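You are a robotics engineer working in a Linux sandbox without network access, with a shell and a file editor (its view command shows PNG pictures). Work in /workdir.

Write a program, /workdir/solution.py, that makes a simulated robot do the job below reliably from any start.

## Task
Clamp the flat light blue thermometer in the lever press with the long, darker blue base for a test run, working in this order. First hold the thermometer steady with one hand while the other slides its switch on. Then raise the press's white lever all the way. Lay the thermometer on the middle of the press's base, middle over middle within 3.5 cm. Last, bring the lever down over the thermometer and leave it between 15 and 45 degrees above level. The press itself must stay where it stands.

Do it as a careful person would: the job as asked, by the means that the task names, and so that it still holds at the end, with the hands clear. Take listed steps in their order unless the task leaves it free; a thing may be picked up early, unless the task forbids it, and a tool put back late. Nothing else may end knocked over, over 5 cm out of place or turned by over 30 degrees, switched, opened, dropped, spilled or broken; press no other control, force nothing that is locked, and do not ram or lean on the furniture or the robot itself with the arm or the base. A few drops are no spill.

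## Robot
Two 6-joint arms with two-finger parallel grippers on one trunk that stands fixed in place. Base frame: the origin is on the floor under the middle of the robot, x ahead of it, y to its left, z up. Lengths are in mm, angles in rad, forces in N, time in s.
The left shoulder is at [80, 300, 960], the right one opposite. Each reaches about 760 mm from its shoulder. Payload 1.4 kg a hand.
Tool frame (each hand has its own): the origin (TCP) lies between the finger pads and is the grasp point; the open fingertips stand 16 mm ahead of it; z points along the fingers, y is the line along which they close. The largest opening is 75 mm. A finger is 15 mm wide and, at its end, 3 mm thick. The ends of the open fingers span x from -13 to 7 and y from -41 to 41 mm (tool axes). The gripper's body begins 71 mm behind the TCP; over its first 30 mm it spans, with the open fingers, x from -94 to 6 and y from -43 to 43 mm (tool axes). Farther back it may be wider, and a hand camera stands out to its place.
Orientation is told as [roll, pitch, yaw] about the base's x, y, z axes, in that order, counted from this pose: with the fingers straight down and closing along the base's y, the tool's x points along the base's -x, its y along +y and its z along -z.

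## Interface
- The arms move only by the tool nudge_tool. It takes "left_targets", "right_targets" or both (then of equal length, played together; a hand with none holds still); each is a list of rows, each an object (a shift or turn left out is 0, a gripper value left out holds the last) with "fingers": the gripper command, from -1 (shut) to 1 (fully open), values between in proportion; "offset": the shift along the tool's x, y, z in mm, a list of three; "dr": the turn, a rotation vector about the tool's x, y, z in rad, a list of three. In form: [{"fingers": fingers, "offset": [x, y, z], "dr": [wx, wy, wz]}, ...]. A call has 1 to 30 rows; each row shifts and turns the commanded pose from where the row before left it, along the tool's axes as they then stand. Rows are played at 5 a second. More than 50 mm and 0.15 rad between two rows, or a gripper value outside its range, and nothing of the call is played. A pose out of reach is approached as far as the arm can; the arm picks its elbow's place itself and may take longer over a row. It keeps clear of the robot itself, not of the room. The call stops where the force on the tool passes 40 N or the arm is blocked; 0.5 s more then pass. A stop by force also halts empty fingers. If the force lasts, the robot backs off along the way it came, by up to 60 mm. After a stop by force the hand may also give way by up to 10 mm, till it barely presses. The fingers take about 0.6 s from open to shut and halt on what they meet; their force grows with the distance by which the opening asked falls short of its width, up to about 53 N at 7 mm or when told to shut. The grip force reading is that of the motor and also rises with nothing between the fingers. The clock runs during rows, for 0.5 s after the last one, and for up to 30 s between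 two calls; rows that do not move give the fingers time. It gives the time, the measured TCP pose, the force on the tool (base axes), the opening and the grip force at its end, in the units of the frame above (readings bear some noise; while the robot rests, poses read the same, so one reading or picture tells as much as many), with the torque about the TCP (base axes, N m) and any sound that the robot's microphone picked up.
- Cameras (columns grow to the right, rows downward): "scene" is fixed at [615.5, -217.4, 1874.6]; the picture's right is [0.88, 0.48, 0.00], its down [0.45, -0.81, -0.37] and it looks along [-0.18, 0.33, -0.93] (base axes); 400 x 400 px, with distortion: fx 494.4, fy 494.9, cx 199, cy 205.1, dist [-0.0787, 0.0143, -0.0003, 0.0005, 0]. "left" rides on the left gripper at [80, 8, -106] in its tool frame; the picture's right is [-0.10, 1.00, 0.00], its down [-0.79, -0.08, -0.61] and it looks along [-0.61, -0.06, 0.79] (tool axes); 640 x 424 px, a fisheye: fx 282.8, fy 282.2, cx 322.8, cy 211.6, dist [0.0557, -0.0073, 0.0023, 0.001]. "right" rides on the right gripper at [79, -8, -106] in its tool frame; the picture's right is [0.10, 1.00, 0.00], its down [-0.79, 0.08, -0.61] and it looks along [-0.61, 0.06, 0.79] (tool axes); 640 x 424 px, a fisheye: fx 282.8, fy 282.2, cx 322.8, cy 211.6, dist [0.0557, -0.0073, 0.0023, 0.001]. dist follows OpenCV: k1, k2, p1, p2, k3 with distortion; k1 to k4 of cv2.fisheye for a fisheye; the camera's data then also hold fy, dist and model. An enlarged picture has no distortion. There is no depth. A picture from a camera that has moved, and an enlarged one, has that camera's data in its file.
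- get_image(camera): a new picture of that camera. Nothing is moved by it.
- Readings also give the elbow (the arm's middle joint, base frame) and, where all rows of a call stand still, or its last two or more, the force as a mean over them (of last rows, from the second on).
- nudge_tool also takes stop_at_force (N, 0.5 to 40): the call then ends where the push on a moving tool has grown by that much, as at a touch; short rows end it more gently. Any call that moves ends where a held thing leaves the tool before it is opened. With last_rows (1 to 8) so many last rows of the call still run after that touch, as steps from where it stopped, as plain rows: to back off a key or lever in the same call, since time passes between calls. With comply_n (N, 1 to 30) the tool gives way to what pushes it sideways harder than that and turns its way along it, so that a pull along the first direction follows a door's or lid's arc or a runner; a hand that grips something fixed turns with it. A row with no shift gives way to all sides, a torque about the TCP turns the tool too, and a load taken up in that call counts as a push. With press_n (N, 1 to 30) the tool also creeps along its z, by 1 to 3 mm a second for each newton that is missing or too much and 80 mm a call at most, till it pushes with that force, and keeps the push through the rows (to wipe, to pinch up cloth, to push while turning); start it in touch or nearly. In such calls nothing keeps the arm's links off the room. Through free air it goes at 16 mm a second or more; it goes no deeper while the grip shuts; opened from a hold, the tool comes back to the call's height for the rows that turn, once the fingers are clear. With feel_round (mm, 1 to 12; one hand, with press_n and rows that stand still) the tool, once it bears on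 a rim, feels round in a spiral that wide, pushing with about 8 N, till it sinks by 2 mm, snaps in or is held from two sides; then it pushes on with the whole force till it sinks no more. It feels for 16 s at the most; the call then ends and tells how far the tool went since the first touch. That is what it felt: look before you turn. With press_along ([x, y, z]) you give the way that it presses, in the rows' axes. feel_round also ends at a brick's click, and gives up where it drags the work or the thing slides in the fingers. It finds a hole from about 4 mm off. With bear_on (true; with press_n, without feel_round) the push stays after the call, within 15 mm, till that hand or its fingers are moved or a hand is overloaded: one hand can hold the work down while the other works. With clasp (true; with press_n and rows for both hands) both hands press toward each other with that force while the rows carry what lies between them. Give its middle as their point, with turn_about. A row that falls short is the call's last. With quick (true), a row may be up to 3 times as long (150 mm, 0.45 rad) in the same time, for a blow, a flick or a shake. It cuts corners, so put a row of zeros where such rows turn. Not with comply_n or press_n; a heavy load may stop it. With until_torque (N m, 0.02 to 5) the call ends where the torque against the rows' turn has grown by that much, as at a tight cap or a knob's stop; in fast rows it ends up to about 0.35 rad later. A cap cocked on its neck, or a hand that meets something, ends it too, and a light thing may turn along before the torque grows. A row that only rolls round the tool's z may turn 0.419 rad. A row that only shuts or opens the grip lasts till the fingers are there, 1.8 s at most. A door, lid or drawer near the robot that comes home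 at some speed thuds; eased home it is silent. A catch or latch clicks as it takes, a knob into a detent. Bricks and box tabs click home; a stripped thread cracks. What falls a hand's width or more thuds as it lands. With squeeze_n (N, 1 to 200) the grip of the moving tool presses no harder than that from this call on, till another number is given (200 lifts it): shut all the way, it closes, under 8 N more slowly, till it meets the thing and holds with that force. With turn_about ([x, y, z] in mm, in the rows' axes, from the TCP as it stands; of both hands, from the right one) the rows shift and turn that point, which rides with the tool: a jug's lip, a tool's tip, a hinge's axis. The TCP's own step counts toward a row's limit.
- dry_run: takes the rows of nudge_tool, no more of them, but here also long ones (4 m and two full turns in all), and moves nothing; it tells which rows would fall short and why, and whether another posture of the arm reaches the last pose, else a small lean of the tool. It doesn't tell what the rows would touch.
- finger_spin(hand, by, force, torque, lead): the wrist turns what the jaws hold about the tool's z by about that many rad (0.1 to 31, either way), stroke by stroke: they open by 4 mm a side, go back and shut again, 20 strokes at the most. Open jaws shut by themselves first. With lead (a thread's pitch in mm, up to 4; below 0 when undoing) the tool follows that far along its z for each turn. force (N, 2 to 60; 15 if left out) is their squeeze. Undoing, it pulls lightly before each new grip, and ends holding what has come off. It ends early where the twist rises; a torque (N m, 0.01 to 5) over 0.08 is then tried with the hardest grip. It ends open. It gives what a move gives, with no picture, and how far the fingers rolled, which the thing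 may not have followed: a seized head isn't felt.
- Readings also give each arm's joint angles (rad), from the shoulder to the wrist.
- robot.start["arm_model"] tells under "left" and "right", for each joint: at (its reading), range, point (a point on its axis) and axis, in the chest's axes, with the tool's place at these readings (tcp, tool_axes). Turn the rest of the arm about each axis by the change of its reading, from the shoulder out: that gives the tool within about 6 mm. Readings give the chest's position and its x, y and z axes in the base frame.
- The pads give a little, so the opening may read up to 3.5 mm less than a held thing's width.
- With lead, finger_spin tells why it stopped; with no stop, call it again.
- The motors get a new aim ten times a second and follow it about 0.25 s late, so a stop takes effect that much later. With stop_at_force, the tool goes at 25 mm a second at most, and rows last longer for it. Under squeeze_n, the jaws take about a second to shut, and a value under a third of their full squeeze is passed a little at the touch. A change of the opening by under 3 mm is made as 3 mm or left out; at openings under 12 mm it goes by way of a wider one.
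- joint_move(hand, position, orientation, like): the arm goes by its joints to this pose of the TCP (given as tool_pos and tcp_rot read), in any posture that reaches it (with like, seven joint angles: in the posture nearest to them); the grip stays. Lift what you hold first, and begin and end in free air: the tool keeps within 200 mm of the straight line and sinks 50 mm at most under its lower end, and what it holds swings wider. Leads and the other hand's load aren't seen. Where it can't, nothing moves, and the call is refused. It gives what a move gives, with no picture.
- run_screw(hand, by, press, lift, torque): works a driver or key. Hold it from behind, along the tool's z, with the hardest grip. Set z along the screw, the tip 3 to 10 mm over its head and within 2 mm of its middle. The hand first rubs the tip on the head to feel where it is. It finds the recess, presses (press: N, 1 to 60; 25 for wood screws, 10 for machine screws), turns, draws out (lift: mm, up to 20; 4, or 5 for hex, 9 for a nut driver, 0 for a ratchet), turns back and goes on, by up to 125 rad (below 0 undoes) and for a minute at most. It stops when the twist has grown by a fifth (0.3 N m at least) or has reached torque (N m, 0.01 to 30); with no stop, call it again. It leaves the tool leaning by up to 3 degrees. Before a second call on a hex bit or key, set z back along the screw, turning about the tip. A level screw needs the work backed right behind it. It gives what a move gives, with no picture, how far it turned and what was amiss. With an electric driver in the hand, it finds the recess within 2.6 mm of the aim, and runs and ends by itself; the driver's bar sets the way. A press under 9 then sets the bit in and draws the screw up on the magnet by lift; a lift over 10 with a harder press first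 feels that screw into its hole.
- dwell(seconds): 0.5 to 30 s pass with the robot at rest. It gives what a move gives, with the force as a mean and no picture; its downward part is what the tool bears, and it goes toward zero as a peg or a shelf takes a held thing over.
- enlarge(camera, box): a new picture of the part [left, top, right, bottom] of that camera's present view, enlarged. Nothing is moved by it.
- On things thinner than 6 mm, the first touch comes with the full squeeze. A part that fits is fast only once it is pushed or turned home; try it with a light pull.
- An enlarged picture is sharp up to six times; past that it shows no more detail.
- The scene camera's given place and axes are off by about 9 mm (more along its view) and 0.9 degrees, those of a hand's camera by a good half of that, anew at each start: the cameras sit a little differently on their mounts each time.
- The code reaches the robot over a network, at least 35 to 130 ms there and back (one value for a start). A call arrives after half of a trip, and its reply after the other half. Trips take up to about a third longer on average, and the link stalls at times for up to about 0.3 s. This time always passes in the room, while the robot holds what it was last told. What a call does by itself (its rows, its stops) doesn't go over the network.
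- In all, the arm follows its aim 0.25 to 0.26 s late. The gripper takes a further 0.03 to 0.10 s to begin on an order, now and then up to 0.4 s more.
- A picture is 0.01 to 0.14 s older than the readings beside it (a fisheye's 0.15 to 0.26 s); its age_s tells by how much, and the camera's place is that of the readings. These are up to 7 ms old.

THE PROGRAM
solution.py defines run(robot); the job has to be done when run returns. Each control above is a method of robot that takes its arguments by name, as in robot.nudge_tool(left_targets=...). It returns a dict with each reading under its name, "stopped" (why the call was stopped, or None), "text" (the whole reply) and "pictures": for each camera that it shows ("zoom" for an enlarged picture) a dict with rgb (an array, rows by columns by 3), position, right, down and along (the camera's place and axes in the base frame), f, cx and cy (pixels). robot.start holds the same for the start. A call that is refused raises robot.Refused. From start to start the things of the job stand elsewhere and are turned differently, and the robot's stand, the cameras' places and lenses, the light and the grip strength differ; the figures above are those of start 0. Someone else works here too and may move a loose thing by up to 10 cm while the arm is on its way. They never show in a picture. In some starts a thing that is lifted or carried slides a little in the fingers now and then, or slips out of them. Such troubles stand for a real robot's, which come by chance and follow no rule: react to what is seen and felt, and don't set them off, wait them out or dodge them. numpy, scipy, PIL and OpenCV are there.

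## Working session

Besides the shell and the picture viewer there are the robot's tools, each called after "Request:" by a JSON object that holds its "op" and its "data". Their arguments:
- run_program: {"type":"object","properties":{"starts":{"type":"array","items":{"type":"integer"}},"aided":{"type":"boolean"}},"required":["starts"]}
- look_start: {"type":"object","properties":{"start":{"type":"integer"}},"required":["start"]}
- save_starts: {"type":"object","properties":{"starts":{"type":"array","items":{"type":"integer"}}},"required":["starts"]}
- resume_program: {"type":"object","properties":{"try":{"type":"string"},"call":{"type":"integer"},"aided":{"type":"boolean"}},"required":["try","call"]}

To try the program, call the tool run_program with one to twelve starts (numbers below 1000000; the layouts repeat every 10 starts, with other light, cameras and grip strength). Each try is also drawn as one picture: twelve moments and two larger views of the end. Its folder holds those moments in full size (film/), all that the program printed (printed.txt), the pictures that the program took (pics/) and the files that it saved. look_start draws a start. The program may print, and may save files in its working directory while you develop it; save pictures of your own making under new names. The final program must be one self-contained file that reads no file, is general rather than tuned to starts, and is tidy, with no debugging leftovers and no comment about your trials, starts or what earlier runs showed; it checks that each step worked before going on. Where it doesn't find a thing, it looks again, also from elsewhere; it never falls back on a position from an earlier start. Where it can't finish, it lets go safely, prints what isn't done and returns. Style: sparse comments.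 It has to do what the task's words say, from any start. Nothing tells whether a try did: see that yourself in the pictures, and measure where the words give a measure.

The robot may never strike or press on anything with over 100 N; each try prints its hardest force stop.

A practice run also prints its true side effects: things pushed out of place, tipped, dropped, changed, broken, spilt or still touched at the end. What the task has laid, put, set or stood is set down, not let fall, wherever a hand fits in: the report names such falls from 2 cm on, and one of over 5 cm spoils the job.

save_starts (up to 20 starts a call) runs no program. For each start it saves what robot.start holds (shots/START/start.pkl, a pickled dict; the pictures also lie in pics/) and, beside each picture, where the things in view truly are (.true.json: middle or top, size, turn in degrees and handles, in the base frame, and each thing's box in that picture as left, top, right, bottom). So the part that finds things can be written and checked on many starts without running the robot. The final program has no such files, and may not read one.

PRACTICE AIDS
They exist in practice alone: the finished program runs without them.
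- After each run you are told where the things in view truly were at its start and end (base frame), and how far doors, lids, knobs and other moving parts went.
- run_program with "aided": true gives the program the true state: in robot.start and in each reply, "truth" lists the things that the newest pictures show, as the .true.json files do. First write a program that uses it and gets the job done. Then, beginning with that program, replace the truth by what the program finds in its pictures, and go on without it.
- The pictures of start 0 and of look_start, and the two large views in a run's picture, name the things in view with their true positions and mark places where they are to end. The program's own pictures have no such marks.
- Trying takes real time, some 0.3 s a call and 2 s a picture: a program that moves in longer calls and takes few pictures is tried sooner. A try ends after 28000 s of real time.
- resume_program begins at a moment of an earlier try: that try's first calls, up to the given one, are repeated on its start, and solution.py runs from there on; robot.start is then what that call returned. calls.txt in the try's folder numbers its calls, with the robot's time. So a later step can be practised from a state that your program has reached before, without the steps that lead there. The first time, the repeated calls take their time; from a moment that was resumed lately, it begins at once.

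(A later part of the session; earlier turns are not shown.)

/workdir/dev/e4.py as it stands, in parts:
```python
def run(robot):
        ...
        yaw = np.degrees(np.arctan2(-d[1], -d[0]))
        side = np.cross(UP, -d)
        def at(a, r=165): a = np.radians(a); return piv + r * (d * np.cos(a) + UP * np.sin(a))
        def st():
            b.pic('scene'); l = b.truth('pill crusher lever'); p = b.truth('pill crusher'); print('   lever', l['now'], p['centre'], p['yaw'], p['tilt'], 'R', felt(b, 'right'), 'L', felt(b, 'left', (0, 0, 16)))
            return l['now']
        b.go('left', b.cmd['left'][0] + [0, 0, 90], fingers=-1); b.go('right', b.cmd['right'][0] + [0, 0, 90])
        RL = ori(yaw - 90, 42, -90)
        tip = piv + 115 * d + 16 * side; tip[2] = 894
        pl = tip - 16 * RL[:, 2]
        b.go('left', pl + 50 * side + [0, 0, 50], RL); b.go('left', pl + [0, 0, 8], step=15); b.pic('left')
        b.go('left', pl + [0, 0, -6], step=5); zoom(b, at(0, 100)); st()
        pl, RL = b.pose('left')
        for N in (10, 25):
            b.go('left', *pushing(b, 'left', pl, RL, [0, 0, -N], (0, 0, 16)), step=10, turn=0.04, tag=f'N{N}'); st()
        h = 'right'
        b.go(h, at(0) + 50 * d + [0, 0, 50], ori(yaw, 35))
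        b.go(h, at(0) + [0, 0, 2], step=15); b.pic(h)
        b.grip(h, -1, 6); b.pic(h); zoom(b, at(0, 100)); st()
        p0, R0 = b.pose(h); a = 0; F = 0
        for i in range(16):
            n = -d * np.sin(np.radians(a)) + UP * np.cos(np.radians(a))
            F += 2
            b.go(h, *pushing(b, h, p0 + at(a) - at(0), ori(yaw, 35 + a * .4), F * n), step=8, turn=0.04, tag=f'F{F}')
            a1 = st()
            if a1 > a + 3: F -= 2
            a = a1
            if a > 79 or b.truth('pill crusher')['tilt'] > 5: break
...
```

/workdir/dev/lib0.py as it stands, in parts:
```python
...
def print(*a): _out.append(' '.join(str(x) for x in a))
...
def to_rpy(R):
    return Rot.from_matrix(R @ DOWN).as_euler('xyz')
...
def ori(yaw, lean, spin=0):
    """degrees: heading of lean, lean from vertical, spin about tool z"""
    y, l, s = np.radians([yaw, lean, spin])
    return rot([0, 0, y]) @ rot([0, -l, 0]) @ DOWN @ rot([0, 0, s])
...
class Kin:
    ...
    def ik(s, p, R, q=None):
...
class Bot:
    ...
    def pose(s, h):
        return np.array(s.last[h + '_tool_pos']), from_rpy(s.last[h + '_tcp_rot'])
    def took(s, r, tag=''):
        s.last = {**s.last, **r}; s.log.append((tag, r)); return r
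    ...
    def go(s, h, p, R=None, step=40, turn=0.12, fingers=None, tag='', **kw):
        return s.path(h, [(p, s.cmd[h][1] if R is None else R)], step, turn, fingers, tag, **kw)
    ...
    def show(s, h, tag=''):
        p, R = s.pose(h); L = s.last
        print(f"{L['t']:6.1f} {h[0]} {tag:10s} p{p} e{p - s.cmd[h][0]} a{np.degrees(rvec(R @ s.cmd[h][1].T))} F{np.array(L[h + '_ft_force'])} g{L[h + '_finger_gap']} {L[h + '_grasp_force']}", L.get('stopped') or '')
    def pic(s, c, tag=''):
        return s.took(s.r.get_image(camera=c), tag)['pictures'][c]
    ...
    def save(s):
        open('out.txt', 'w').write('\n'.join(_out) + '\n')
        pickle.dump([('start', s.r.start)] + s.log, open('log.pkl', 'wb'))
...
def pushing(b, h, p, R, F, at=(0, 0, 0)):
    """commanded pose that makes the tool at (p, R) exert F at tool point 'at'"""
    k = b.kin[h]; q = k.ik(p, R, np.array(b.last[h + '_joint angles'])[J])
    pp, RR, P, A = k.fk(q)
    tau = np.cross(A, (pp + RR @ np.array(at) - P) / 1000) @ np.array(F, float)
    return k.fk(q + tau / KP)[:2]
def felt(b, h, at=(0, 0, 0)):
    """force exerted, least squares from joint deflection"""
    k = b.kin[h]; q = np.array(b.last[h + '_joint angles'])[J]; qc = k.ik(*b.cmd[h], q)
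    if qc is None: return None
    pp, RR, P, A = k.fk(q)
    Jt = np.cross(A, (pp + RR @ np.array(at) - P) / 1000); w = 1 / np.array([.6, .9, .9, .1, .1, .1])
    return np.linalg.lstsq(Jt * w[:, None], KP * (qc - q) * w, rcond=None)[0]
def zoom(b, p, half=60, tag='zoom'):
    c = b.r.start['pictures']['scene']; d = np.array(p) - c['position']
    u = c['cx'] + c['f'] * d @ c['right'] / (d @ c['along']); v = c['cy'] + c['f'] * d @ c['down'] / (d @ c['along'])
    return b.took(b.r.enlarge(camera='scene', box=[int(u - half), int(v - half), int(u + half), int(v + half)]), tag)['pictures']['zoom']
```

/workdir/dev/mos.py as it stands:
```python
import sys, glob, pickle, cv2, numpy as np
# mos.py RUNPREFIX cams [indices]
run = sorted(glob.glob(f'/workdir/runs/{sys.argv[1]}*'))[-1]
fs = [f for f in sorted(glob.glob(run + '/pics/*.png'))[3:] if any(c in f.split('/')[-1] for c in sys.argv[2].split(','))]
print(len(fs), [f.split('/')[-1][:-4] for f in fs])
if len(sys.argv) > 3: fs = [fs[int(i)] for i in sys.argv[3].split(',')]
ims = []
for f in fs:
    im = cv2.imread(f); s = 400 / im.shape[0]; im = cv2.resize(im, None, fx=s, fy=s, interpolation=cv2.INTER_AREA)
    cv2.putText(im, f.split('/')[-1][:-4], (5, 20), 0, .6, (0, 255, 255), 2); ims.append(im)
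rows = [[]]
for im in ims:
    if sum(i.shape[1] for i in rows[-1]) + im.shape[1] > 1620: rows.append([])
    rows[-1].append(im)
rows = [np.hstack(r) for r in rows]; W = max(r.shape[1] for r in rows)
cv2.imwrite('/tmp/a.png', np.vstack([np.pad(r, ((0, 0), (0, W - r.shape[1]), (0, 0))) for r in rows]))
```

View /tmp/a.png

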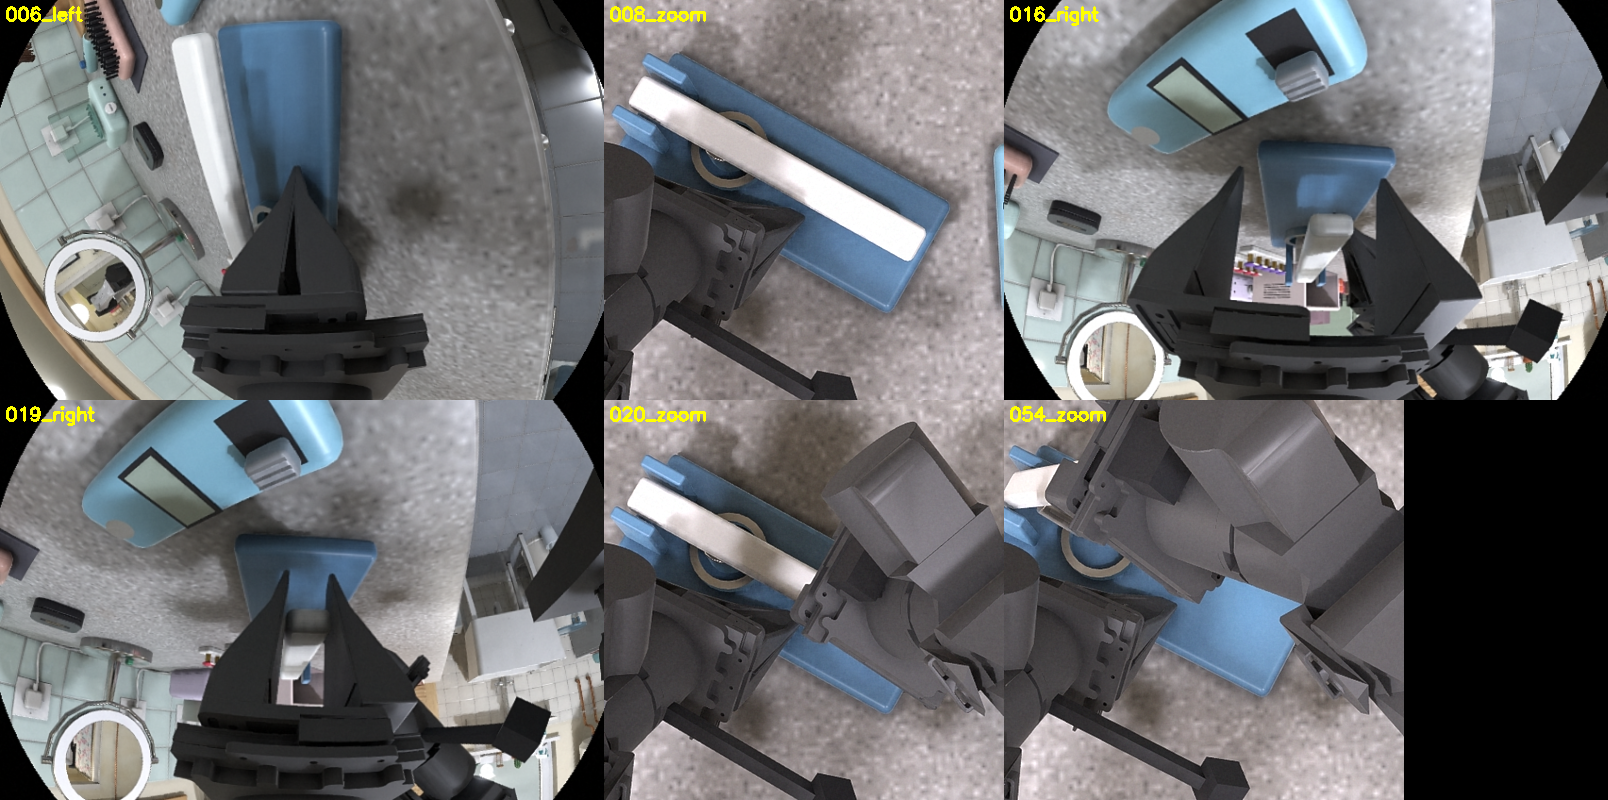

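```bash
cd /workdir/dev; python3 - <<'EOF'
s=open('e4.py').read()
s=s.replace("tip = piv + 115 * d + 16 * side","tip = piv + 120 * d + 14 * side").replace("for N in (10, 25)","for N in (10, 30)").replace("a > 79","a > 8").replace("; b.pic('left')","").replace("; b.pic(h)","").replace("zoom(b, at(0, 100)); ","").replace("p0, R0 = b.pose(h); a = 0; F = 0","p0, R0 = b.pose(h); a = 0; F = 2")
open('e4b.py','w').write(s)
EOF
cat lib0.py e4b.py > ../solution.py
```

```text
(no output)
```

Request:
{"op": "run_program", "data": {"starts": [19,29,39,49,59], "aided": true}}

```text
start 19: the program ran to its end; ended at 31 s after 33 calls; force stops 0; side effects: pill press was pushed out of place; pill press is still touched; pill press lever is still touched; picture: runs/007_start19/film.png
truly, at the start (base frame, mm): bath thermometer middle [445.0, -59.0, 891.0], turned -90.0 degrees; bath thermometer switch middle [410.0, -53.0, 907.0], slid to 0.0 (shut 0.0, open 13.0); pill crusher lever middle [483.0, 103.0, 926.0], turned to -0.0 degrees (shut 0.0, open 80.0); pill crusher middle [480.0, 98.0, 910.0], turned 57.0 degrees; press-on nail holder middle [628.0, 230.0, 894.0], turned -90.0 degrees; brush cup middle [498.0, -580.0, 928.0], turned 0.0 degrees; heated hair brush switch middle [648.0, -321.0, 916.0], slid to -0.0 (shut 0.0, open 13.0); heat mat middle [648.0, -230.0, 881.0], turned -90.0 degrees; heated hair brush middle [648.0, -230.0, 901.0], turned -90.0 degrees; nail lamp start button middle [643.0, 365.0, 968.0], slid to -0.0 (shut 0.0, open 3.0); comb middle [633.0, -500.0, 883.0], turned -90.0 degrees; press-on nail holder middle [683.0, 230.0, 894.0], turned -90.0 degrees; nail lamp middle [673.0, 410.0, 922.0], turned -90.0 degrees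; left vanity bench cupboard door middle [387.0, 330.0, 495.0], turned to 0.0 degrees (shut 0.0, open 94.0); powder brush middle [470.0, -700.0, 888.0], turned 0.0 degrees; nail polish bottle middle [646.0, 565.0, 905.0], turned -63.0 degrees
truly, at the end (base frame, mm): bath thermometer middle [445.0, -59.0, 891.0], turned -90.0 degrees; bath thermometer switch middle [410.0, -53.0, 907.0], slid to 0.0 (shut 0.0, open 13.0); pill crusher lever middle [501.0, 104.0, 937.0], turned to 0.2 degrees (shut 0.0, open 80.0); pill crusher middle [497.0, 97.0, 922.0], turned 58.0 degrees; press-on nail holder middle [628.0, 230.0, 894.0], turned -90.0 degrees; press-on nail holder middle [683.0, 230.0, 894.0], turned -90.0 degrees; heated hair brush middle [648.0, -230.0, 901.0], turned -90.0 degrees; powder compact lid middle [753.0, -20.0, 895.0], turned to -0.0 degrees (shut 0.0, open 125.0); powder compact middle [753.0, -20.0, 885.0], turned -82.0 degrees; heat mat middle [648.0, -230.0, 881.0], turned -90.0 degrees; make-up mirror switch middle [830.0, 136.0, 908.0], slid to 0.0 (shut 0.0, open 13.0); nail lamp middle [673.0, 410.0, 922.0], turned -90.0 degrees; brush washer start button middle [813.0, -125.0, 903.0], slid to -0.0 (shut 0.0, open 3.0); heated hair brush switch middle [648.0, -321.0, 916.0], slid to -0.0 (shut 0.0, open 13.0); make-up mirror middle [878.0, 130.0, 988.0], turned -90.0 degrees
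truly, parts that move: bath thermometer switch slides from 0 (shut) to 13 (open) mm: 0 at the start, 0 to 0 on the way, 0 at the end; pill crusher lever turns from 0 (shut) to 80 (open) degrees: -0 at the start, -0 to 0.2 on the way, 0.2 at the end; heated hair brush switch slides from 0 (shut) to 13 (open) mm: -0 at the start, -0 to -0 on the way, -0 at the end; nail lamp start button slides from 0 (shut) to 3 (open) mm: -0 at the start, -0 to -0 on the way, -0 at the end; left vanity bench cupboard door turns from 0 (shut) to 94 (open) degrees: 0 at the start, 0 to 0 on the way, 0 at the end; right vanity bench cupboard door turns from 0 (shut) to 94 (open) degrees: 0 at the start, 0 to 0 on the way, 0 at the end; powder compact lid turns from 0 (shut) to 125 (open) degrees: -0 at the start, -0 to -0 on the way, -0 at the end; make-up mirror switch slides from 0 (shut) to 13 (open) mm: 0 at the start, 0 to 0 on the way, 0 at the end

start 29: the program ran to its end; ended at 33 s after 33 calls; force stops 0; side effects: pill press is still touched; pill press lever is still touched; picture: runs/007_start29/film.png
truly, at the start (base frame, mm): bath thermometer middle [445.0, -59.0, 891.0], turned -90.0 degrees; bath thermometer switch middle [410.0, -53.0, 907.0], slid to 0.0 (shut 0.0, open 13.0); pill crusher lever middle [483.0, 103.0, 926.0], turned to -0.0 degrees (shut 0.0, open 80.0); pill crusher middle [480.0, 98.0, 910.0], turned 57.0 degrees; press-on nail holder middle [628.0, 230.0, 894.0], turned -90.0 degrees; heated hair brush switch middle [648.0, -321.0, 916.0], slid to -0.0 (shut 0.0, open 13.0); brush cup middle [498.0, -580.0, 928.0], turned 0.0 degrees; heat mat middle [648.0, -230.0, 881.0], turned -90.0 degrees; heated hair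 brush middle [648.0, -230.0, 901.0], turned -90.0 degrees; nail lamp start button middle [643.0, 365.0, 968.0], slid to -0.0 (shut 0.0, open 3.0); press-on nail holder middle [683.0, 230.0, 894.0], turned -90.0 degrees; comb middle [633.0, -500.0, 883.0], turned -90.0 degrees; nail lamp middle [673.0, 410.0, 922.0], turned -90.0 degrees; left vanity bench cupboard door middle [387.0, 330.0, 495.0], turned to 0.0 degrees (shut 0.0, open 94.0); powder brush middle [470.0, -700.0, 888.0], turned 0.0 degrees; nail polish bottle middle [646.0, 565.0, 905.0], turned -63.0 degrees
truly, at the end (base frame, mm): bath thermometer middle [445.0, -59.0, 891.0], turned -90.0 degrees; bath thermometer switch middle [410.0, -53.0, 907.0], slid to 0.0 (shut 0.0, open 13.0); pill crusher lever middle [499.0, 104.0, 936.0], turned to 0.2 degrees (shut 0.0, open 80.0); pill crusher middle [495.0, 98.0, 921.0], turned 58.0 degrees; press-on nail holder middle [628.0, 230.0, 894.0], turned -90.0 degrees; press-on nail holder middle [683.0, 230.0, 894.0], turned -90.0 degrees; heated hair brush middle [648.0, -230.0, 901.0], turned -90.0 degrees; powder compact lid middle [753.0, -20.0, 895.0], turned to -0.0 degrees (shut 0.0, open 125.0); powder compact middle [753.0, -20.0, 885.0], turned -82.0 degrees; heat mat middle [648.0, -230.0, 881.0], turned -90.0 degrees; nail lamp start button middle [643.0, 365.0, 968.0], slid to -0.0 (shut 0.0, open 3.0); make-up mirror switch middle [830.0, 136.0, 908.0], slid to 0.0 (shut 0.0, open 13.0); nail lamp middle [673.0, 410.0, 922.0], turned -90.0 degrees; brush washer start button middle [813.0, -125.0, 903.0], slid to -0.0 (shut 0.0, open 3.0); heated hair brush switch middle [648.0, -321.0, 916.0], slid to -0.0 (shut 0.0, open 13.0); felt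 bit middle [748.0, -260.0, 893.0], turned to -0.0 degrees (shut 0.0, open 360.0)
truly, parts that move: bath thermometer switch slides from 0 (shut) to 13 (open) mm: 0 at the start, 0 to 0 on the way, 0 at the end; pill crusher lever turns from 0 (shut) to 80 (open) degrees: -0 at the start, -0 to 0.2 on the way, 0.2 at the end; heated hair brush switch slides from 0 (shut) to 13 (open) mm: -0 at the start, -0 to -0 on the way, -0 at the end; nail lamp start button slides from 0 (shut) to 3 (open) mm: -0 at the start, -0 to -0 on the way, -0 at the end; left vanity bench cupboard door turns from 0 (shut) to 94 (open) degrees: 0 at the start, 0 to 0 on the way, 0 at the end; right vanity bench cupboard door turns from 0 (shut) to 94 (open) degrees: 0 at the start, 0 to 0 on the way, 0 at the end; powder compact lid turns from 0 (shut) to 125 (open) degrees: -0 at the start, -0 to -0 on the way, -0 at the end; make-up mirror switch slides from 0 (shut) to 13 (open) mm: 0 at the start, 0 to 0 on the way, 0 at the end

start 39: the program ran to its end; ended at 33 s after 35 calls; force stops 0; side effects: pill press was pushed out of place; pill press is still touched; pill press lever is still touched; picture: runs/007_start39/film.png
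truly, at the start (base frame, mm): bath thermometer middle [445.0, -59.0, 891.0], turned -90.0 degrees; bath thermometer switch middle [410.0, -53.0, 907.0], slid to 0.0 (shut 0.0, open 13.0); pill crusher lever middle [483.0, 103.0, 926.0], turned to -0.0 degrees (shut 0.0, open 80.0); pill crusher middle [480.0, 98.0, 910.0], turned 57.0 degrees; press-on nail holder middle [628.0, 230.0, 894.0], turned -90.0 degrees; brush cup middle [498.0, -580.0, 928.0], turned 0.0 degrees; heated hair brush switch middle [648.0, -321.0, 916.0], slid to -0.0 (shut 0.0, open 13.0); heat mat middle [648.0, -230.0, 881.0], turned -90.0 degrees; nail lamp start button middle [643.0, 365.0, 968.0], slid to -0.0 (shut 0.0, open 3.0); heated hair brush middle [648.0, -230.0, 901.0], turned -90.0 degrees; comb middle [633.0, -500.0, 883.0], turned -90.0 degrees; press-on nail holder middle [683.0, 230.0, 894.0], turned -90.0 degrees; nail lamp middle [673.0, 410.0, 922.0], turned -90.0 degrees; left vanity bench cupboard door middle [387.0, 330.0, 495.0], turned to 0.0 degrees (shut 0.0, open 94.0); powder brush middle [470.0, -700.0, 888.0], turned 0.0 degrees; nail polish bottle middle [646.0, 565.0, 905.0], turned -63.0 degrees
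truly, at the end (base frame, mm): bath thermometer middle [445.0, -59.0, 891.0], turned -90.0 degrees; bath thermometer switch middle [410.0, -53.0, 907.0], slid to 0.0 (shut 0.0, open 13.0); pill crusher lever middle [506.0, 100.0, 936.0], turned to 0.3 degrees (shut 0.0, open 80.0); pill crusher middle [502.0, 94.0, 921.0], turned 58.0 degrees; press-on nail holder middle [628.0, 230.0, 894.0], turned -90.0 degrees; press-on nail holder middle [683.0, 230.0, 894.0], turned -90.0 degrees; heated hair brush middle [648.0, -230.0, 901.0], turned -90.0 degrees; powder compact lid middle [753.0, -20.0, 895.0], turned to -0.0 degrees (shut 0.0, open 125.0); powder compact middle [753.0, -20.0, 885.0], turned -82.0 degrees; heat mat middle [648.0, -230.0, 881.0], turned -90.0 degrees; make-up mirror switch middle [830.0, 136.0, 908.0], slid to 0.0 (shut 0.0, open 13.0); brush washer start button middle [813.0, -125.0, 903.0], slid to -0.0 (shut 0.0, open 3.0); heated hair brush switch middle [648.0, -321.0, 916.0], slid to -0.0 (shut 0.0, open 13.0); nail lamp middle [673.0, 410.0, 922.0], turned -90.0 degrees; make-up mirror middle [878.0, 130.0, 988.0], turned -90.0 degrees
truly, parts that move: bath thermometer switch slides from 0 (shut) to 13 (open) mm: 0 at the start, 0 to 0 on the way, 0 at the end; pill crusher lever turns from 0 (shut) to 80 (open) degrees: -0 at the start, -0 to 0.3 on the way, 0.3 at the end; heated hair brush switch slides from 0 (shut) to 13 (open) mm: -0 at the start, -0 to -0 on the way, -0 at the end; nail lamp start button slides from 0 (shut) to 3 (open) mm: -0 at the start, -0 to -0 on the way, -0 at the end; left vanity bench cupboard door turns from 0 (shut) to 94 (open) degrees: 0 at the start, 0 to 0 on the way, 0 at the end; right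 vanity bench cupboard door turns from 0 (shut) to 94 (open) degrees: 0 at the start, 0 to 0 on the way, 0 at the end; powder compact lid turns from 0 (shut) to 125 (open) degrees: -0 at the start, -0 to -0 on the way, -0 at the end; make-up mirror switch slides from 0 (shut) to 13 (open) mm: 0 at the start, 0 to 0 on the way, 0 at the end

start 49: the program ran to its end; ended at 31 s after 33 calls; force stops 0; side effects: pill press was pushed out of place; pill press is still touched; pill press lever is still touched; picture: runs/007_start49/film.png
truly, at the start (base frame, mm): bath thermometer middle [445.0, -59.0, 891.0], turned -90.0 degrees; bath thermometer switch middle [410.0, -53.0, 907.0], slid to 0.0 (shut 0.0, open 13.0); pill crusher lever middle [483.0, 103.0, 926.0], turned to -0.0 degrees (shut 0.0, open 80.0); pill crusher middle [480.0, 98.0, 910.0], turned 57.0 degrees; press-on nail holder middle [628.0, 230.0, 894.0], turned -90.0 degrees; brush cup middle [498.0, -580.0, 928.0], turned 0.0 degrees; heated hair brush switch middle [648.0, -321.0, 916.0], slid to -0.0 (shut 0.0, open 13.0); heat mat middle [648.0, -230.0, 881.0], turned -90.0 degrees; heated hair brush middle [648.0, -230.0, 901.0], turned -90.0 degrees; nail lamp start button middle [643.0, 365.0, 968.0], slid to -0.0 (shut 0.0, open 3.0); comb middle [633.0, -500.0, 883.0], turned -90.0 degrees; press-on nail holder middle [683.0, 230.0, 894.0], turned -90.0 degrees; nail lamp middle [673.0, 410.0, 922.0], turned -90.0 degrees; left vanity bench cupboard door middle [387.0, 330.0, 495.0], turned to 0.0 degrees (shut 0.0, open 94.0); powder brush middle [470.0, -700.0, 888.0], turned 0.0 degrees; nail polish bottle middle [646.0, 565.0, 905.0], turned -63.0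 degrees
truly, at the end (base frame, mm): bath thermometer middle [405.0, -108.0, 891.0], turned -93.0 degrees; bath thermometer switch middle [370.0, -100.0, 907.0], slid to 0.0 (shut 0.0, open 13.0); pill crusher lever middle [504.0, 104.0, 938.0], turned to 0.2 degrees (shut 0.0, open 80.0); pill crusher middle [500.0, 98.0, 923.0], turned 58.0 degrees; press-on nail holder middle [628.0, 230.0, 894.0], turned -90.0 degrees; press-on nail holder middle [683.0, 230.0, 894.0], turned -90.0 degrees; heated hair brush middle [648.0, -230.0, 901.0], turned -90.0 degrees; powder compact lid middle [753.0, -20.0, 895.0], turned to -0.0 degrees (shut 0.0, open 125.0); powder compact middle [753.0, -20.0, 885.0], turned -82.0 degrees; heat mat middle [648.0, -230.0, 881.0], turned -90.0 degrees; make-up mirror switch middle [830.0, 136.0, 908.0], slid to 0.0 (shut 0.0, open 13.0); nail lamp middle [673.0, 410.0, 922.0], turned -90.0 degrees; brush washer start button middle [813.0, -125.0, 903.0], slid to -0.0 (shut 0.0, open 3.0); heated hair brush switch middle [648.0, -321.0, 916.0], slid to -0.0 (shut 0.0, open 13.0); make-up mirror middle [878.0, 130.0, 988.0], turned -90.0 degrees; make-up mirror head middle [878.0, 130.0, 1090.0], turned to 0.0 degrees (shut 0.0, open 30.0)
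truly, parts that move: bath thermometer switch slides from 0 (shut) to 13 (open) mm: 0 at the start, 0 to 0 on the way, 0 at the end; pill crusher lever turns from 0 (shut) to 80 (open) degrees: -0 at the start, -0 to 0.2 on the way, 0.2 at the end; heated hair brush switch slides from 0 (shut) to 13 (open) mm: -0 at the start, -0 to -0 on the way, -0 at the end; nail lamp start button slides from 0 (shut) to 3 (open) mm: -0 at the start, -0 to -0 on the way, -0 at the end; left vanity bench cupboard door turns from 0 (shut) to 94 (open) degrees: 0 at the start, 0 to 0 on the way, 0 at the end; right vanity bench cupboard door turns from 0 (shut) to 94 (open) degrees: 0 at the start, 0 to 0 on the way, 0 at the end; powder compact lid turns from 0 (shut) to 125 (open) degrees: -0 at the start, -0 to -0 on the way, -0 at the end; make-up mirror switch slides from 0 (shut) to 13 (open) mm: 0 at the start, 0 to 0 on the way, 0 at the end

start 59: the program ran to its end; ended at 33 s after 33 calls; force stops 0; side effects: pill press was pushed out of place; pill press is still touched; pill press lever is still touched; picture: runs/007_start59/film.png
truly, at the start (base frame, mm): bath thermometer middle [445.0, -59.0, 891.0], turned -90.0 degrees; bath thermometer switch middle [410.0, -53.0, 907.0], slid to 0.0 (shut 0.0, open 13.0); pill crusher lever middle [483.0, 103.0, 926.0], turned to -0.0 degrees (shut 0.0, open 80.0); pill crusher middle [480.0, 98.0, 910.0], turned 57.0 degrees; press-on nail holder middle [628.0, 230.0, 894.0], turned -90.0 degrees; brush cup middle [498.0, -580.0, 928.0], turned 0.0 degrees; heated hair brush switch middle [648.0, -321.0, 916.0], slid to -0.0 (shut 0.0, open 13.0); heat mat middle [648.0, -230.0, 881.0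], turned -90.0 degrees; heated hair brush middle [648.0, -230.0, 901.0], turned -90.0 degrees; comb middle [633.0, -500.0, 883.0], turned -90.0 degrees; press-on nail holder middle [683.0, 230.0, 894.0], turned -90.0 degrees; nail lamp middle [673.0, 410.0, 922.0], turned -90.0 degrees; left vanity bench cupboard door middle [387.0, 330.0, 495.0], turned to 0.0 degrees (shut 0.0, open 94.0); powder brush middle [470.0, -700.0, 888.0], turned 0.0 degrees; nail polish bottle middle [646.0, 565.0, 905.0], turned -63.0 degrees; nail polish cap middle [646.0, 565.0, 936.0], turned -63.0 degrees
truly, at the end (base frame, mm): bath thermometer middle [445.0, -59.0, 891.0], turned -90.0 degrees; bath thermometer switch middle [410.0, -53.0, 907.0], slid to 0.0 (shut 0.0, open 13.0); pill crusher lever middle [501.0, 104.0, 936.0], turned to 0.4 degrees (shut 0.0, open 80.0); pill crusher middle [498.0, 98.0, 921.0], turned 58.0 degrees; press-on nail holder middle [628.0, 230.0, 894.0], turned -90.0 degrees; press-on nail holder middle [683.0, 230.0, 894.0], turned -90.0 degrees; heated hair brush middle [648.0, -230.0, 901.0], turned -90.0 degrees; powder compact lid middle [753.0, -20.0, 895.0], turned to -0.0 degrees (shut 0.0, open 125.0); powder compact middle [753.0, -20.0, 885.0], turned -82.0 degrees; heat mat middle [648.0, -230.0, 881.0], turned -90.0 degrees; make-up mirror switch middle [830.0, 136.0, 908.0], slid to 0.0 (shut 0.0, open 13.0); nail lamp middle [673.0, 410.0, 922.0], turned -90.0 degrees; brush washer start button middle [813.0, -125.0, 903.0], slid to -0.0 (shut 0.0, open 3.0); heated hair brush switch middle [648.0, -321.0, 916.0], slid to -0.0 (shut 0.0, open 13.0); make-up mirror middle [878.0, 130.0, 988.0], turned -90.0 degrees
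truly, parts that move: bath thermometer switch slides from 0 (shut) to 13 (open) mm: 0 at the start, 0 to 0 on the way, 0 at the end; pill crusher lever turns from 0 (shut) to 80 (open) degrees: -0 at the start, -0 to 0.4 on the way, 0.4 at the end; heated hair brush switch slides from 0 (shut) to 13 (open) mm: -0 at the start, -0 to -0 on the way, -0 at the end; left vanity bench cupboard door turns from 0 (shut) to 94 (open) degrees: 0 at the start, 0 to 0 on the way, 0 at the end; right vanity bench cupboard door turns from 0 (shut) to 94 (open) degrees: 0 at the start, 0 to 0 on the way, 0 at the end; powder compact lid turns from 0 (shut) to 125 (open) degrees: -0 at the start, -0 to -0 on the way, -0 at the end; make-up mirror switch slides from 0 (shut) to 13 (open) mm: 0 at the start, 0 to 0 on the way, 0 at the end; brush washer start button slides from 0 (shut) to 3 (open) mm: -0 at the start, -0 to -0 on the way, -0 at the end
```

```bash
cd /workdir/runs/; for d in $(ls -d * | tail -5); do echo $d; grep '   lever' $d/out.txt | tail -3; done
```

```text
007_start19
   lever 0.1 [490.0, 97.0, 915.0] 58.0 3 R [-0.5  0.1 12.9] L [  0.9  -1.  -31.1]
   lever 0.1 [493.0, 98.0, 918.0] 58.0 4 R [-0.7  0.2 13.8] L [  1.6  -1.6 -31.8]
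   lever 0.2 [497.0, 97.0, 922.0] 58.0 7 R [-1.   0.6 13.8] L [  2.1  -2.1 -32.5]
007_start29
   lever 0.1 [488.0, 98.0, 914.0] 58.0 2 R [-0.5  0.1 13.3] L [  0.9  -0.9 -31. ]
   lever 0.1 [492.0, 98.0, 918.0] 58.0 5 R [-0.9  0.1 13.9] L [  1.8  -2.  -32.1]
   lever 0.2 [495.0, 98.0, 921.0] 58.0 6 R [-1.   0.2 14.5] L [  2.4  -2.5 -32.9]
007_start39
   lever 0.1 [497.0, 95.0, 917.0] 58.0 4 R [-1.2  0.1 14.2] L [  1.4  -1.6 -31.8]
   lever 0.2 [499.0, 94.0, 918.0] 58.0 5 R [-1.2  0.4 15.5] L [  1.6  -1.7 -32.1]
   lever 0.3 [502.0, 94.0, 921.0] 58.0 6 R [-1.5  0.6 16.1] L [  2.   -2.1 -32.6]
007_start49
   lever 0.1 [491.0, 97.0, 914.0] 59.0 2 R [-0.6  0.3 13.2] L [  0.8  -1.1 -31.2]
   lever 0.1 [495.0, 97.0, 918.0] 58.0 5 R [-0.6  0.5 13.6] L [  1.5  -1.8 -32.1]
   lever 0.1 [500.0, 98.0, 923.0] 58.0 8 R [-0.7  0.7 13.5] L [  2.3  -2.5 -33. ]
007_start59
   lever 0.2 [491.0, 98.0, 914.0] 58.0 2 R [-0.5  0.  13.2] L [  1.1  -1.4 -31.4]
   lever 0.2 [495.0, 98.0, 918.0] 58.0 4 R [-0.8  0.4 13.6] L [  1.5  -1.7 -31.9]
   lever 0.4 [498.0, 98.0, 921.0] 58.0 6 R [-1.2  0.4 14.4] L [  2.1  -2.3 -32.6]
```

```bash
cd /workdir/runs/; head -20 007_start19/out.txt | cut -c1-150;  python3 ../dev/mos.py 007_start19 zoom; cp /tmp/a.png /tmp/b.png;  python3 ../dev/mos.py 007_start49 zoom; python3 -c "
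import cv2,numpy as np
cv2.imwrite('/tmp/a.png',np.hstack([cv2.imread('/tmp/a.png'),cv2.imread('/tmp/b.png')]))"
```

```text
   1.2 l            p[305.5 298.7 970.8] e[-1.6 -0.1 -3.7] a[ 0.   0.6 -0. ] F[-1.6  0.  -2.4] g0.0 42.3 
   2.4 r            p[ 308.1 -301.6  972.1] e[-1.1 -0.5 -4.1] a[0.  0.9 0.1] F[ 1.  -1.8 -3.4] g75.0 0.0 
   5.2 l            p[398.4 110.7 955.6] e[-0.2  0.8 -0.3] a[-0.2  0.3 -0.2] F[4.5 0.  0.9] g0.0 41.8 
   6.8 l            p[438.1  83.9 916.2] e[-2.2  1.5  2.3] a[-0.3 -0.1 -0.3] F[-3.4  2.3  1.4] g0.0 42.2 
   7.9 l            p[445.8  80.4 915.4] e[ 5.5 -2.  15.5] a[-1.3 -2.  -0.4] F[-1.8  1.5  4.2] g0.0 41.8 
   lever -0.0 [484.0, 96.0, 910.0] 58.0 0 R [0.4 0.1 2.6] L [ 3.  -2.8 -4.6]
  10.0 l N10        p[444.3  82.1 911.8] e[ 43.2 -24.2  58.6] a[ -8.  -12.4  -0.4] F[-0.7 -0.1  8.7] g0.0 42.1 
   lever -0.0 [484.0, 96.0, 910.0] 58.0 0 R [0.4 0.1 2.6] L [-0.  -0.1 -9.6]
  14.4 l N30        p[444.9  79.4 915.1] e[161.  -90.  136.3] a[-26.3 -39.    1.3] F[-2.3  1.8  4.6] g0.0 42.3 stopped in row 16 (left hand): the arm 
   lever -0.0 [478.0, 99.0, 910.0] 56.0 0 R [0.2 0.1 2.7] L [ -0.5   0.8 -29.9]
  17.0 r            p[407.2 -13.9 975.4] e[-1.4 -3.4 -4.6] a[-0.2  0.6 -0.7] F[-6.3 -4.7 -1.7] g75.0 0.1 
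  18.6 r            p[432.2  26.9 929.3] e[-4.  -4.4 -2.7] a[0.  0.8 0.2] F[-5.7 -4.9 -1.1] g75.0 0.1 
  20.8 r grip       p[431.5  31.8 932.2] e[-4.7  0.5  0.2] a[0.6 0.7 1. ] F[-4.5 -3.6  0.4] g20.9 54.8 
   lever -0.0 [484.0, 96.0, 910.0] 59.0 0 R [ 0.8 -0.4 -0.6] L [  0.1   0.  -30.1]
  22.2 r F4         p[431.5  33.4 933.9] e[ -9.6  -7.6 -20.4] a[-2.6  3.5  1. ] F[4.8 2.1 0.5] g20.9 55.2 
   lever -0.0 [484.0, 96.0, 910.0] 59.0 0 R [ 0.7 -0.2  3.3] L [  0.2  -0.  -30.1]
  23.3 r F6         p[432.2  33.  934.8] e[-13.3 -12.3 -31. ] a[-4.1  4.8  0.7] F[ 6.2  3.5 -1.2] g20.8 54.9 
   lever 0.0 [484.0, 96.0, 910.0] 59.0 0 R [ 0.4 -0.2  5.1] L [  0.2  -0.  -30.1]
  24.3 r F8         p[432.9  32.7 935.2] e[-16.7 -16.7 -42.4] a[-5.7  6.4  0.5] F[-1.8 -1.4 -5.4] g20.8 54.9 
   lever 0.0 [484.0, 96.0, 910.0] 59.0 0 R [ 0.4 -0.2  7. ] L [  0.1  -0.1 -30.1]
1 ['035_zoom']
1 ['035_zoom']
```

View /tmp/a.png

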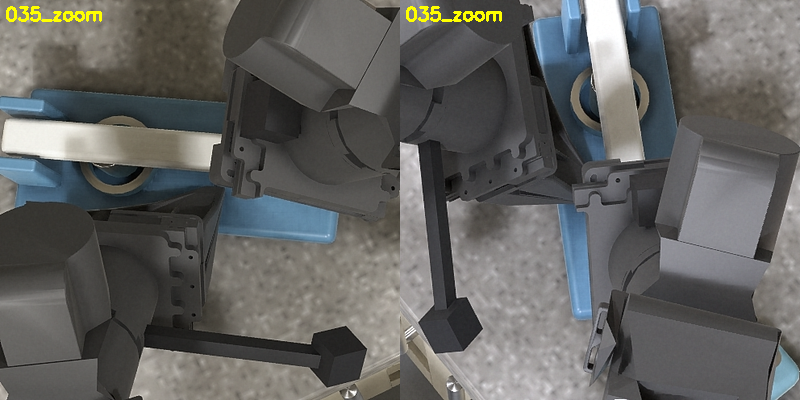

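```bash
cd /workdir/runs/; grep -h stopped 007*/out.txt | cut -c1-20,95-500; grep 'N30' 007*/out.txt | cut -c1-140; sed -n 20,34p 007_start19/out.txt | cut -c1-130
```

```text
  14.4 l N30          4.6] g0.0 42.3 stopped in row 16 (left hand): the arm was blocked (hand on something outside); the commanded pose is now the measured one
  14.8 l N30          2.6] g0.0 39.4 stopped in row 16 (left hand): the arm was blocked (hand on something outside); the commanded pose is now the measured one
  14.4 l N30          1.4] g0.0 42.0 stopped in row 16 (left hand): the arm was blocked (hand on something outside); the commanded pose is now the measured one
  14.4 l N30          0.7] g0.0 40.1 stopped in row 16 (left hand): the arm was blocked (hand on something outside); the commanded pose is now the measured one
  15.0 l N30          0.7] g0.0 43.0 stopped in row 16 (left hand): the arm was blocked (hand on something outside); the commanded pose is now the measured one
007_start19/out.txt:  14.4 l N30        p[444.9  79.4 915.1] e[161.  -90.  136.3] a[-26.3 -39.    1.3] F[-2.3  1.8  4.6] g0.0 42.3 stopped i
007_start29/out.txt:  14.8 l N30        p[444.8  77.  915.1] e[161.2 -91.3 137.3] a[-26.5 -39.3   1.3] F[-2.3  2.6  2.6] g0.0 39.4 stopped i
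007_start39/out.txt:  14.4 l N30        p[446.1  76.3 918.2] e[163.7 -92.6 140.5] a[-27.  -40.2   1.2] F[-2.3  1.1  1.4] g0.0 42.0 stopped i
007_start49/out.txt:  14.4 l N30        p[446.8  79.1 916.8] e[162.3 -90.4 138.2] a[-26.5 -39.9   1.5] F[-3.1  0.7  0.7] g0.0 40.1 stopped i
007_start59/out.txt:  15.0 l N30        p[445.3  78.9 915.5] e[161.7 -90.5 137. ] a[-26.4 -39.6   1.4] F[-2.   0.1  0.7] g0.0 43.0 stopped i
   lever 0.0 [484.0, 96.0, 910.0] 59.0 0 R [ 0.4 -0.2  7. ] L [  0.1  -0.1 -30.1]
  25.4 r F10        p[432.7  33.3 936. ] e[-20.8 -19.9 -53.7] a[-7.2  8.   0.4] F[-0.8 -1.2 -7. ] g20.8 55.0 
   lever 0.0 [484.0, 96.0, 910.0] 59.0 0 R [ 0.4 -0.2  8.9] L [  0.1  -0.1 -30.1]
  26.5 r F12        p[433.5  33.4 937.1] e[-23.7 -23.5 -65.1] a[-8.8  9.4  0.3] F[-1.4 -2.2 -9.3] g20.9 54.9 
   lever 0.1 [485.0, 96.0, 910.0] 59.0 0 R [ 0.2 -0.1 10.9] L [  0.1  -0.1 -30. ]
  27.5 r F14        p[435.9  34.2 940.5] e[-24.7 -26.2 -74.8] a[-10.1  10.4  -0.2] F[ 2.5  1.2 -7.9] g20.9 55.0 
   lever 0.1 [487.0, 97.0, 911.0] 59.0 1 R [-0.2 -0.  12.4] L [  0.3  -0.4 -30.3]
  28.6 r F16        p[439.   35.7 946.7] e[-24.6 -27.8 -81.7] a[-10.9  11.1  -0.6] F[ 3.9  3.5 -8. ] g20.9 54.9 
   lever 0.1 [490.0, 97.0, 915.0] 58.0 3 R [-0.5  0.1 12.9] L [  0.9  -1.  -31.1]
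  29.7 r F18        p[441.7  36.6 953.1] e[-24.7 -29.9 -88.4] a[-11.8  11.8  -0.9] F[ 4.7  1.8 -9.9] g20.9 54.4 
   lever 0.1 [493.0, 98.0, 918.0] 58.0 4 R [-0.7  0.2 13.8] L [  1.6  -1.6 -31.8]
  30.8 r F20        p[447.1  37.3 961.4] e[-21.8 -31.9 -93.6] a[-12.4  12.4  -1.4] F[ -0.2  -1.1 -10.7] g20.9 54.8 
   lever 0.2 [497.0, 97.0, 922.0] 58.0 7 R [-1.   0.6 13.8] L [  2.1  -2.1 -32.5]
```

```bash
cd /workdir/dev; cat > e5.py <<'EOF'
def run(robot):
    b = Bot(robot)
    try:
        h = 'right'
        b.go(h, b.cmd[h][0] + [0, 0, 90], fingers=-1)
        for R, steps in ((ori(0, 42, -90), (5, 10, 15, 20, 23, 26, 28, 30, 32, 34, 36, 38)), (ori(0, 60, -90), (5, 10, 15, 17, 19, 21, 23, 25, 27, 29, 31))):
            tip = np.array([500, -300, 880.]); p = tip - 16 * R[:, 2]
            b.go(h, p + [0, 0, 60], R); b.go(h, p + [0, 0, -3], step=10)
            p, R = b.pose(h)
            for N in steps:
                r = b.go(h, *pushing(b, h, p, R, [0, 0, -N], (0, 0, 16)), step=10, turn=0.04, tag=f'N{N}')
                q = np.array(b.last[h + '_joint angles'])[J]; qc = b.kin[h].ik(*b.cmd[h], q)
                print('      ', felt(b, h, (0, 0, 16)), np.round((qc - q) * 1000))
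                if r['stopped']: b.cmd[h] = b.pose(h); break
            b.go(h, p + [0, 0, 60], R, step=20, tag='up')
            r = b.took(robot.joint_move(hand=h, position=(p + [0, 0, 80]).tolist(), orientation=to_rpy(R).tolist())); b.cmd[h] = (p + [0, 0, 80], R); b.show(h, 'jm')
    finally:
        b.save()
EOF
cat lib0.py e5.py > ../solution.py
```

```text
(no output)
```

Request:
{"op": "run_program", "data": {"starts": [9], "aided": true}}

```text
start 9: the program ran to its end; ended at 34 s after 24 calls; force stops 0; side effects: none; picture: runs/008_start9/film.png
truly, at the start (base frame, mm): bath thermometer middle [445.0, -59.0, 891.0], turned -90.0 degrees; bath thermometer switch middle [410.0, -53.0, 907.0], slid to 0.0 (shut 0.0, open 13.0); pill crusher lever middle [483.0, 103.0, 926.0], turned to -0.0 degrees (shut 0.0, open 80.0); pill crusher middle [480.0, 98.0, 910.0], turned 57.0 degrees; press-on nail holder middle [628.0, 230.0, 894.0], turned -90.0 degrees; brush cup middle [498.0, -580.0, 928.0], turned 0.0 degrees; heated hair brush switch middle [648.0, -321.0, 916.0], slid to -0.0 (shut 0.0, open 13.0); heat mat middle [648.0, -230.0, 881.0], turned -90.0 degrees; heated hair brush middle [648.0, -230.0, 901.0], turned -90.0 degrees; nail lamp start button middle [643.0, 365.0, 968.0], slid to -0.0 (shut 0.0, open 3.0); comb middle [633.0, -500.0, 883.0], turned -90.0 degrees; press-on nail holder middle [683.0, 230.0, 894.0], turned -90.0 degrees; nail lamp middle [673.0, 410.0, 922.0], turned -90.0 degrees; left vanity bench cupboard door middle [387.0, 330.0, 495.0], turned to 0.0 degrees (shut 0.0, open 94.0); powder brush middle [470.0, -700.0, 888.0], turned 0.0 degrees; nail polish bottle middle [646.0, 565.0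, 905.0], turned -63.0 degrees
truly, at the end (base frame, mm): bath thermometer middle [445.0, -59.0, 891.0], turned -90.0 degrees; bath thermometer switch middle [410.0, -53.0, 907.0], slid to 0.0 (shut 0.0, open 13.0); pill crusher lever middle [483.0, 103.0, 926.0], turned to -0.0 degrees (shut 0.0, open 80.0); pill crusher middle [480.0, 98.0, 910.0], turned 57.0 degrees; heated hair brush switch middle [648.0, -321.0, 916.0], slid to -0.0 (shut 0.0, open 13.0); heat mat middle [648.0, -230.0, 881.0], turned -90.0 degrees; heated hair brush middle [648.0, -230.0, 901.0], turned -90.0 degrees; comb middle [633.0, -500.0, 883.0], turned -90.0 degrees; felt bit middle [748.0, -260.0, 893.0], turned to -0.0 degrees (shut 0.0, open 360.0); press-on nail holder middle [628.0, 230.0, 894.0], turned -90.0 degrees; nail buffer middle [837.0, -260.0, 893.0], turned 0.0 degrees; nail lamp start button middle [643.0, 365.0, 968.0], slid to -0.0 (shut 0.0, open 3.0); wig stand middle [828.0, -400.0, 1048.0], turned -90.0 degrees; brush washer start button middle [813.0, -125.0, 903.0], slid to -0.0 (shut 0.0, open 3.0); nail buffer switch middle [866.0, -260.0, 911.0], slid to 0.0 (shut 0.0, open 13.0); powder compact lid middle [753.0, -20.0, 895.0], turned to -0.0 degrees (shut 0.0, open 125.0)
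truly, parts that move: bath thermometer switch slides from 0 (shut) to 13 (open) mm: 0 at the start, 0 to 0 on the way, 0 at the end; pill crusher lever turns from 0 (shut) to 80 (open) degrees: -0 at the start, -0 to -0 on the way, -0 at the end; heated hair brush switch slides from 0 (shut) to 13 (open) mm: -0 at the start, -0 to -0 on the way, -0 at the end; nail lamp start button slides from 0 (shut) to 3 (open) mm: -0 at the start, -0 to -0 on the way, -0 at the end; left vanity bench cupboard door turns from 0 (shut) to 94 (open) degrees: 0 at the start, 0 to 0 on the way, 0 at the end; felt bit turns from 0 (shut) to 360 (open) degrees: -0 at the start, -0 to -0 on the way, -0 at the end; brush washer start button slides from 0 (shut) to 3 (open) mm: -0 at the start, -0 to -0 on the way, -0 at the end; nail buffer switch slides from 0 (shut) to 13 (open) mm: 0 at the start, 0 to 0 on the way, 0 at the end
```

```bash
cd /workdir/runs/; cat $(ls -d * | tail -1)/out.txt | tail -n +8 | paste - - | cut -c1-330 | sed 's/  */ /g'
```

```text
 11.2 r N15 p[ 492.5 -295. 908.3] e[82.7 4.8 83.9] a[ -0.7 -22.7 0.4] F[ 1.5 0. 12.8] g0.0 42.5 	 [ 0.4 -0.5 -14.9] [ -6. 75. 70. 249. -58. 37.]
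 12.8 r N20 p[ 490.2 -295.1 904.1] e[114.5 5.8 100.6] a[ -1.1 -29.8 0.9] F[ 3.9 1.2 17.9] g0.0 42.4 	 [ -0.3 -0.5 -19. ] [ -6. 96. 92. 328. -76. 52.]
 13.9 r N23 p[ 489.7 -294.4 901.1] e[135.4 7.3 107.7] a[ -1. -34.2 1.5] F[ 6.4 1.5 20.3] g0.0 42.2 	 [ -1.2 -0.4 -21.2] [ -7. 106. 107. 378. -86. 62.]
 15.1 r N26 p[ 489.1 -294.1 897.4] e[156.7 8.4 112.4] a[ -1.2 -38.4 2. ] F[ 4.8 0.6 20.8] g0.0 42.3 	 [ -3.3 -0.1 -22.3] [ -6. 113. 121. 431. -95. 71.]
 16.6 r N28 p[ 503.4 -297.1 914.5] e[185.5 5.9 134.3] a[ -2.4 -47.2 2.2] F[-1.1 -1.4 0.3] g0.0 42.2 stopped in row 2 (right hand): the arm was blocked (hand on something outside); the commanded pose is now the measured one	 [ -6.2 1.5 -24.9] [ -4. 128. 124. 560. -129. 94.]
 17.9 r up p[ 484.8 -295.6 949.5] e[-10.6 3.1 -23.8] a[0.7 6.2 0.9] F[ 0. 0.1 -3.3] g0.0 42.1 	 18.7 r jm p[ 493.2 -298.2 984.4] e[-2.2 0.5 -8.9] a[0. 1.4 0.2] F[-1.5 0. -4.2] g0.0 42.1 
 19.9 r p[ 487.9 -300.3 954.2] e[ 1.8 -0.3 6.2] a[ 0.6 -0.7 -0.3] F[-0.5 -0.2 3.9] g0.0 42.4 	 21.9 r p[ 494.8 -299.6 914.3] e[ 8.7 0.4 29.3] a[ 0.5 -5.3 -0.6] F[-9. -0.2 8.9] g0.0 42.6 
 22.8 r N5 p[ 495.1 -298.4 914.2] e[22.5 2.3 42. ] a[ 0.3 -9.5 -0.2] F[ 0.4 -0.1 3.5] g0.0 41.7 	 [ 0.5 -0.2 -5.6] [ -4. 21. 22. 122. -18. 16.]
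 24.6 r N10 p[ 494.4 -298.1 910.6] e[49.7 4.5 76.7] a[ 0.4 -17.8 -0.1] F[2.7 0.8 8.7] g0.0 42.2 	 [-0.7 -0.1 -9.4] [ -3. 46. 48. 219. -27. 33.]
 26.2 r N15 p[ 492.8 -297.1 906.3] e[ 81. 8.2 106.2] a[ 0.7 -26.1 0.4] F[ 3.1 0.4 11.7] g0.0 42.5 	 [ -1.6 -0.2 -13.6] [ -3. 69. 68. 319. -33. 48.]
 27.2 r N17 p[ 492.2 -297. 904.5] e[ 94.9 9.6 116.3] a[ 1. -29.5 0.6] F[ 1.4 1.3 12.8] g0.0 42.2 	 [ -2.8 -0.2 -14.8] [ -1. 79. 78. 361. -33. 55.]
 28.2 r N19 p[ 491.8 -295.9 903.3] e[109.6 12.1 126.2] a[ 1.1 -32.9 0.9] F[ 4.5 1.7 15.9] g0.0 42.1 	 [ -2.4 -0.4 -16.9] [ -4. 87. 87. 402. -39. 62.]
 29.3 r N21 p[ 491.6 -294.2 902.2] e[125.1 15.2 135.2] a[ 1.2 -36.3 1.4] F[ 4.6 0.2 16. ] g0.0 41.9 	 [ -1.6 -0.7 -19.2] [ -8. 97. 97. 443. -44. 68.]
 30.3 r N23 p[ 491.1 -295. 899.1] e[140.5 15.9 141.4] a[ 1.5 -39.4 1.7] F[ 8.2 2.5 15.2] g0.0 41.6 	 [ -4.5 -0.3 -19.4] [ -3. 103. 107. 481. -41. 75.]
 31.8 r N25 p[ 499.2 -296.6 915.6] e[165.2 15.9 166.1] a[ 0.7 -47.8 2.1] F[-2.5 -2.6 3.4] g0.0 42.3 stopped in row 2 (right hand): the arm was blocked (hand on something outside); the commanded pose is now the measured one	 [ -5.8 0.7 -24.3] [ 1. 106. 113. 617. -59. 104.]
 33.0 r up p[ 489.3 -298. 948.5] e[ -5.5 1.6 -25.8] a[0.8 6. 0.6] F[-0.1 0.6 -5.1] g0.0 42.2 	 33.9 r jm p[ 493.6 -300.6 986.9] e[-1.2 -1. -7.4] a[ 0.1 1. -0.2] F[ 1.4 0. -3.6] g0.0 42.3 
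```

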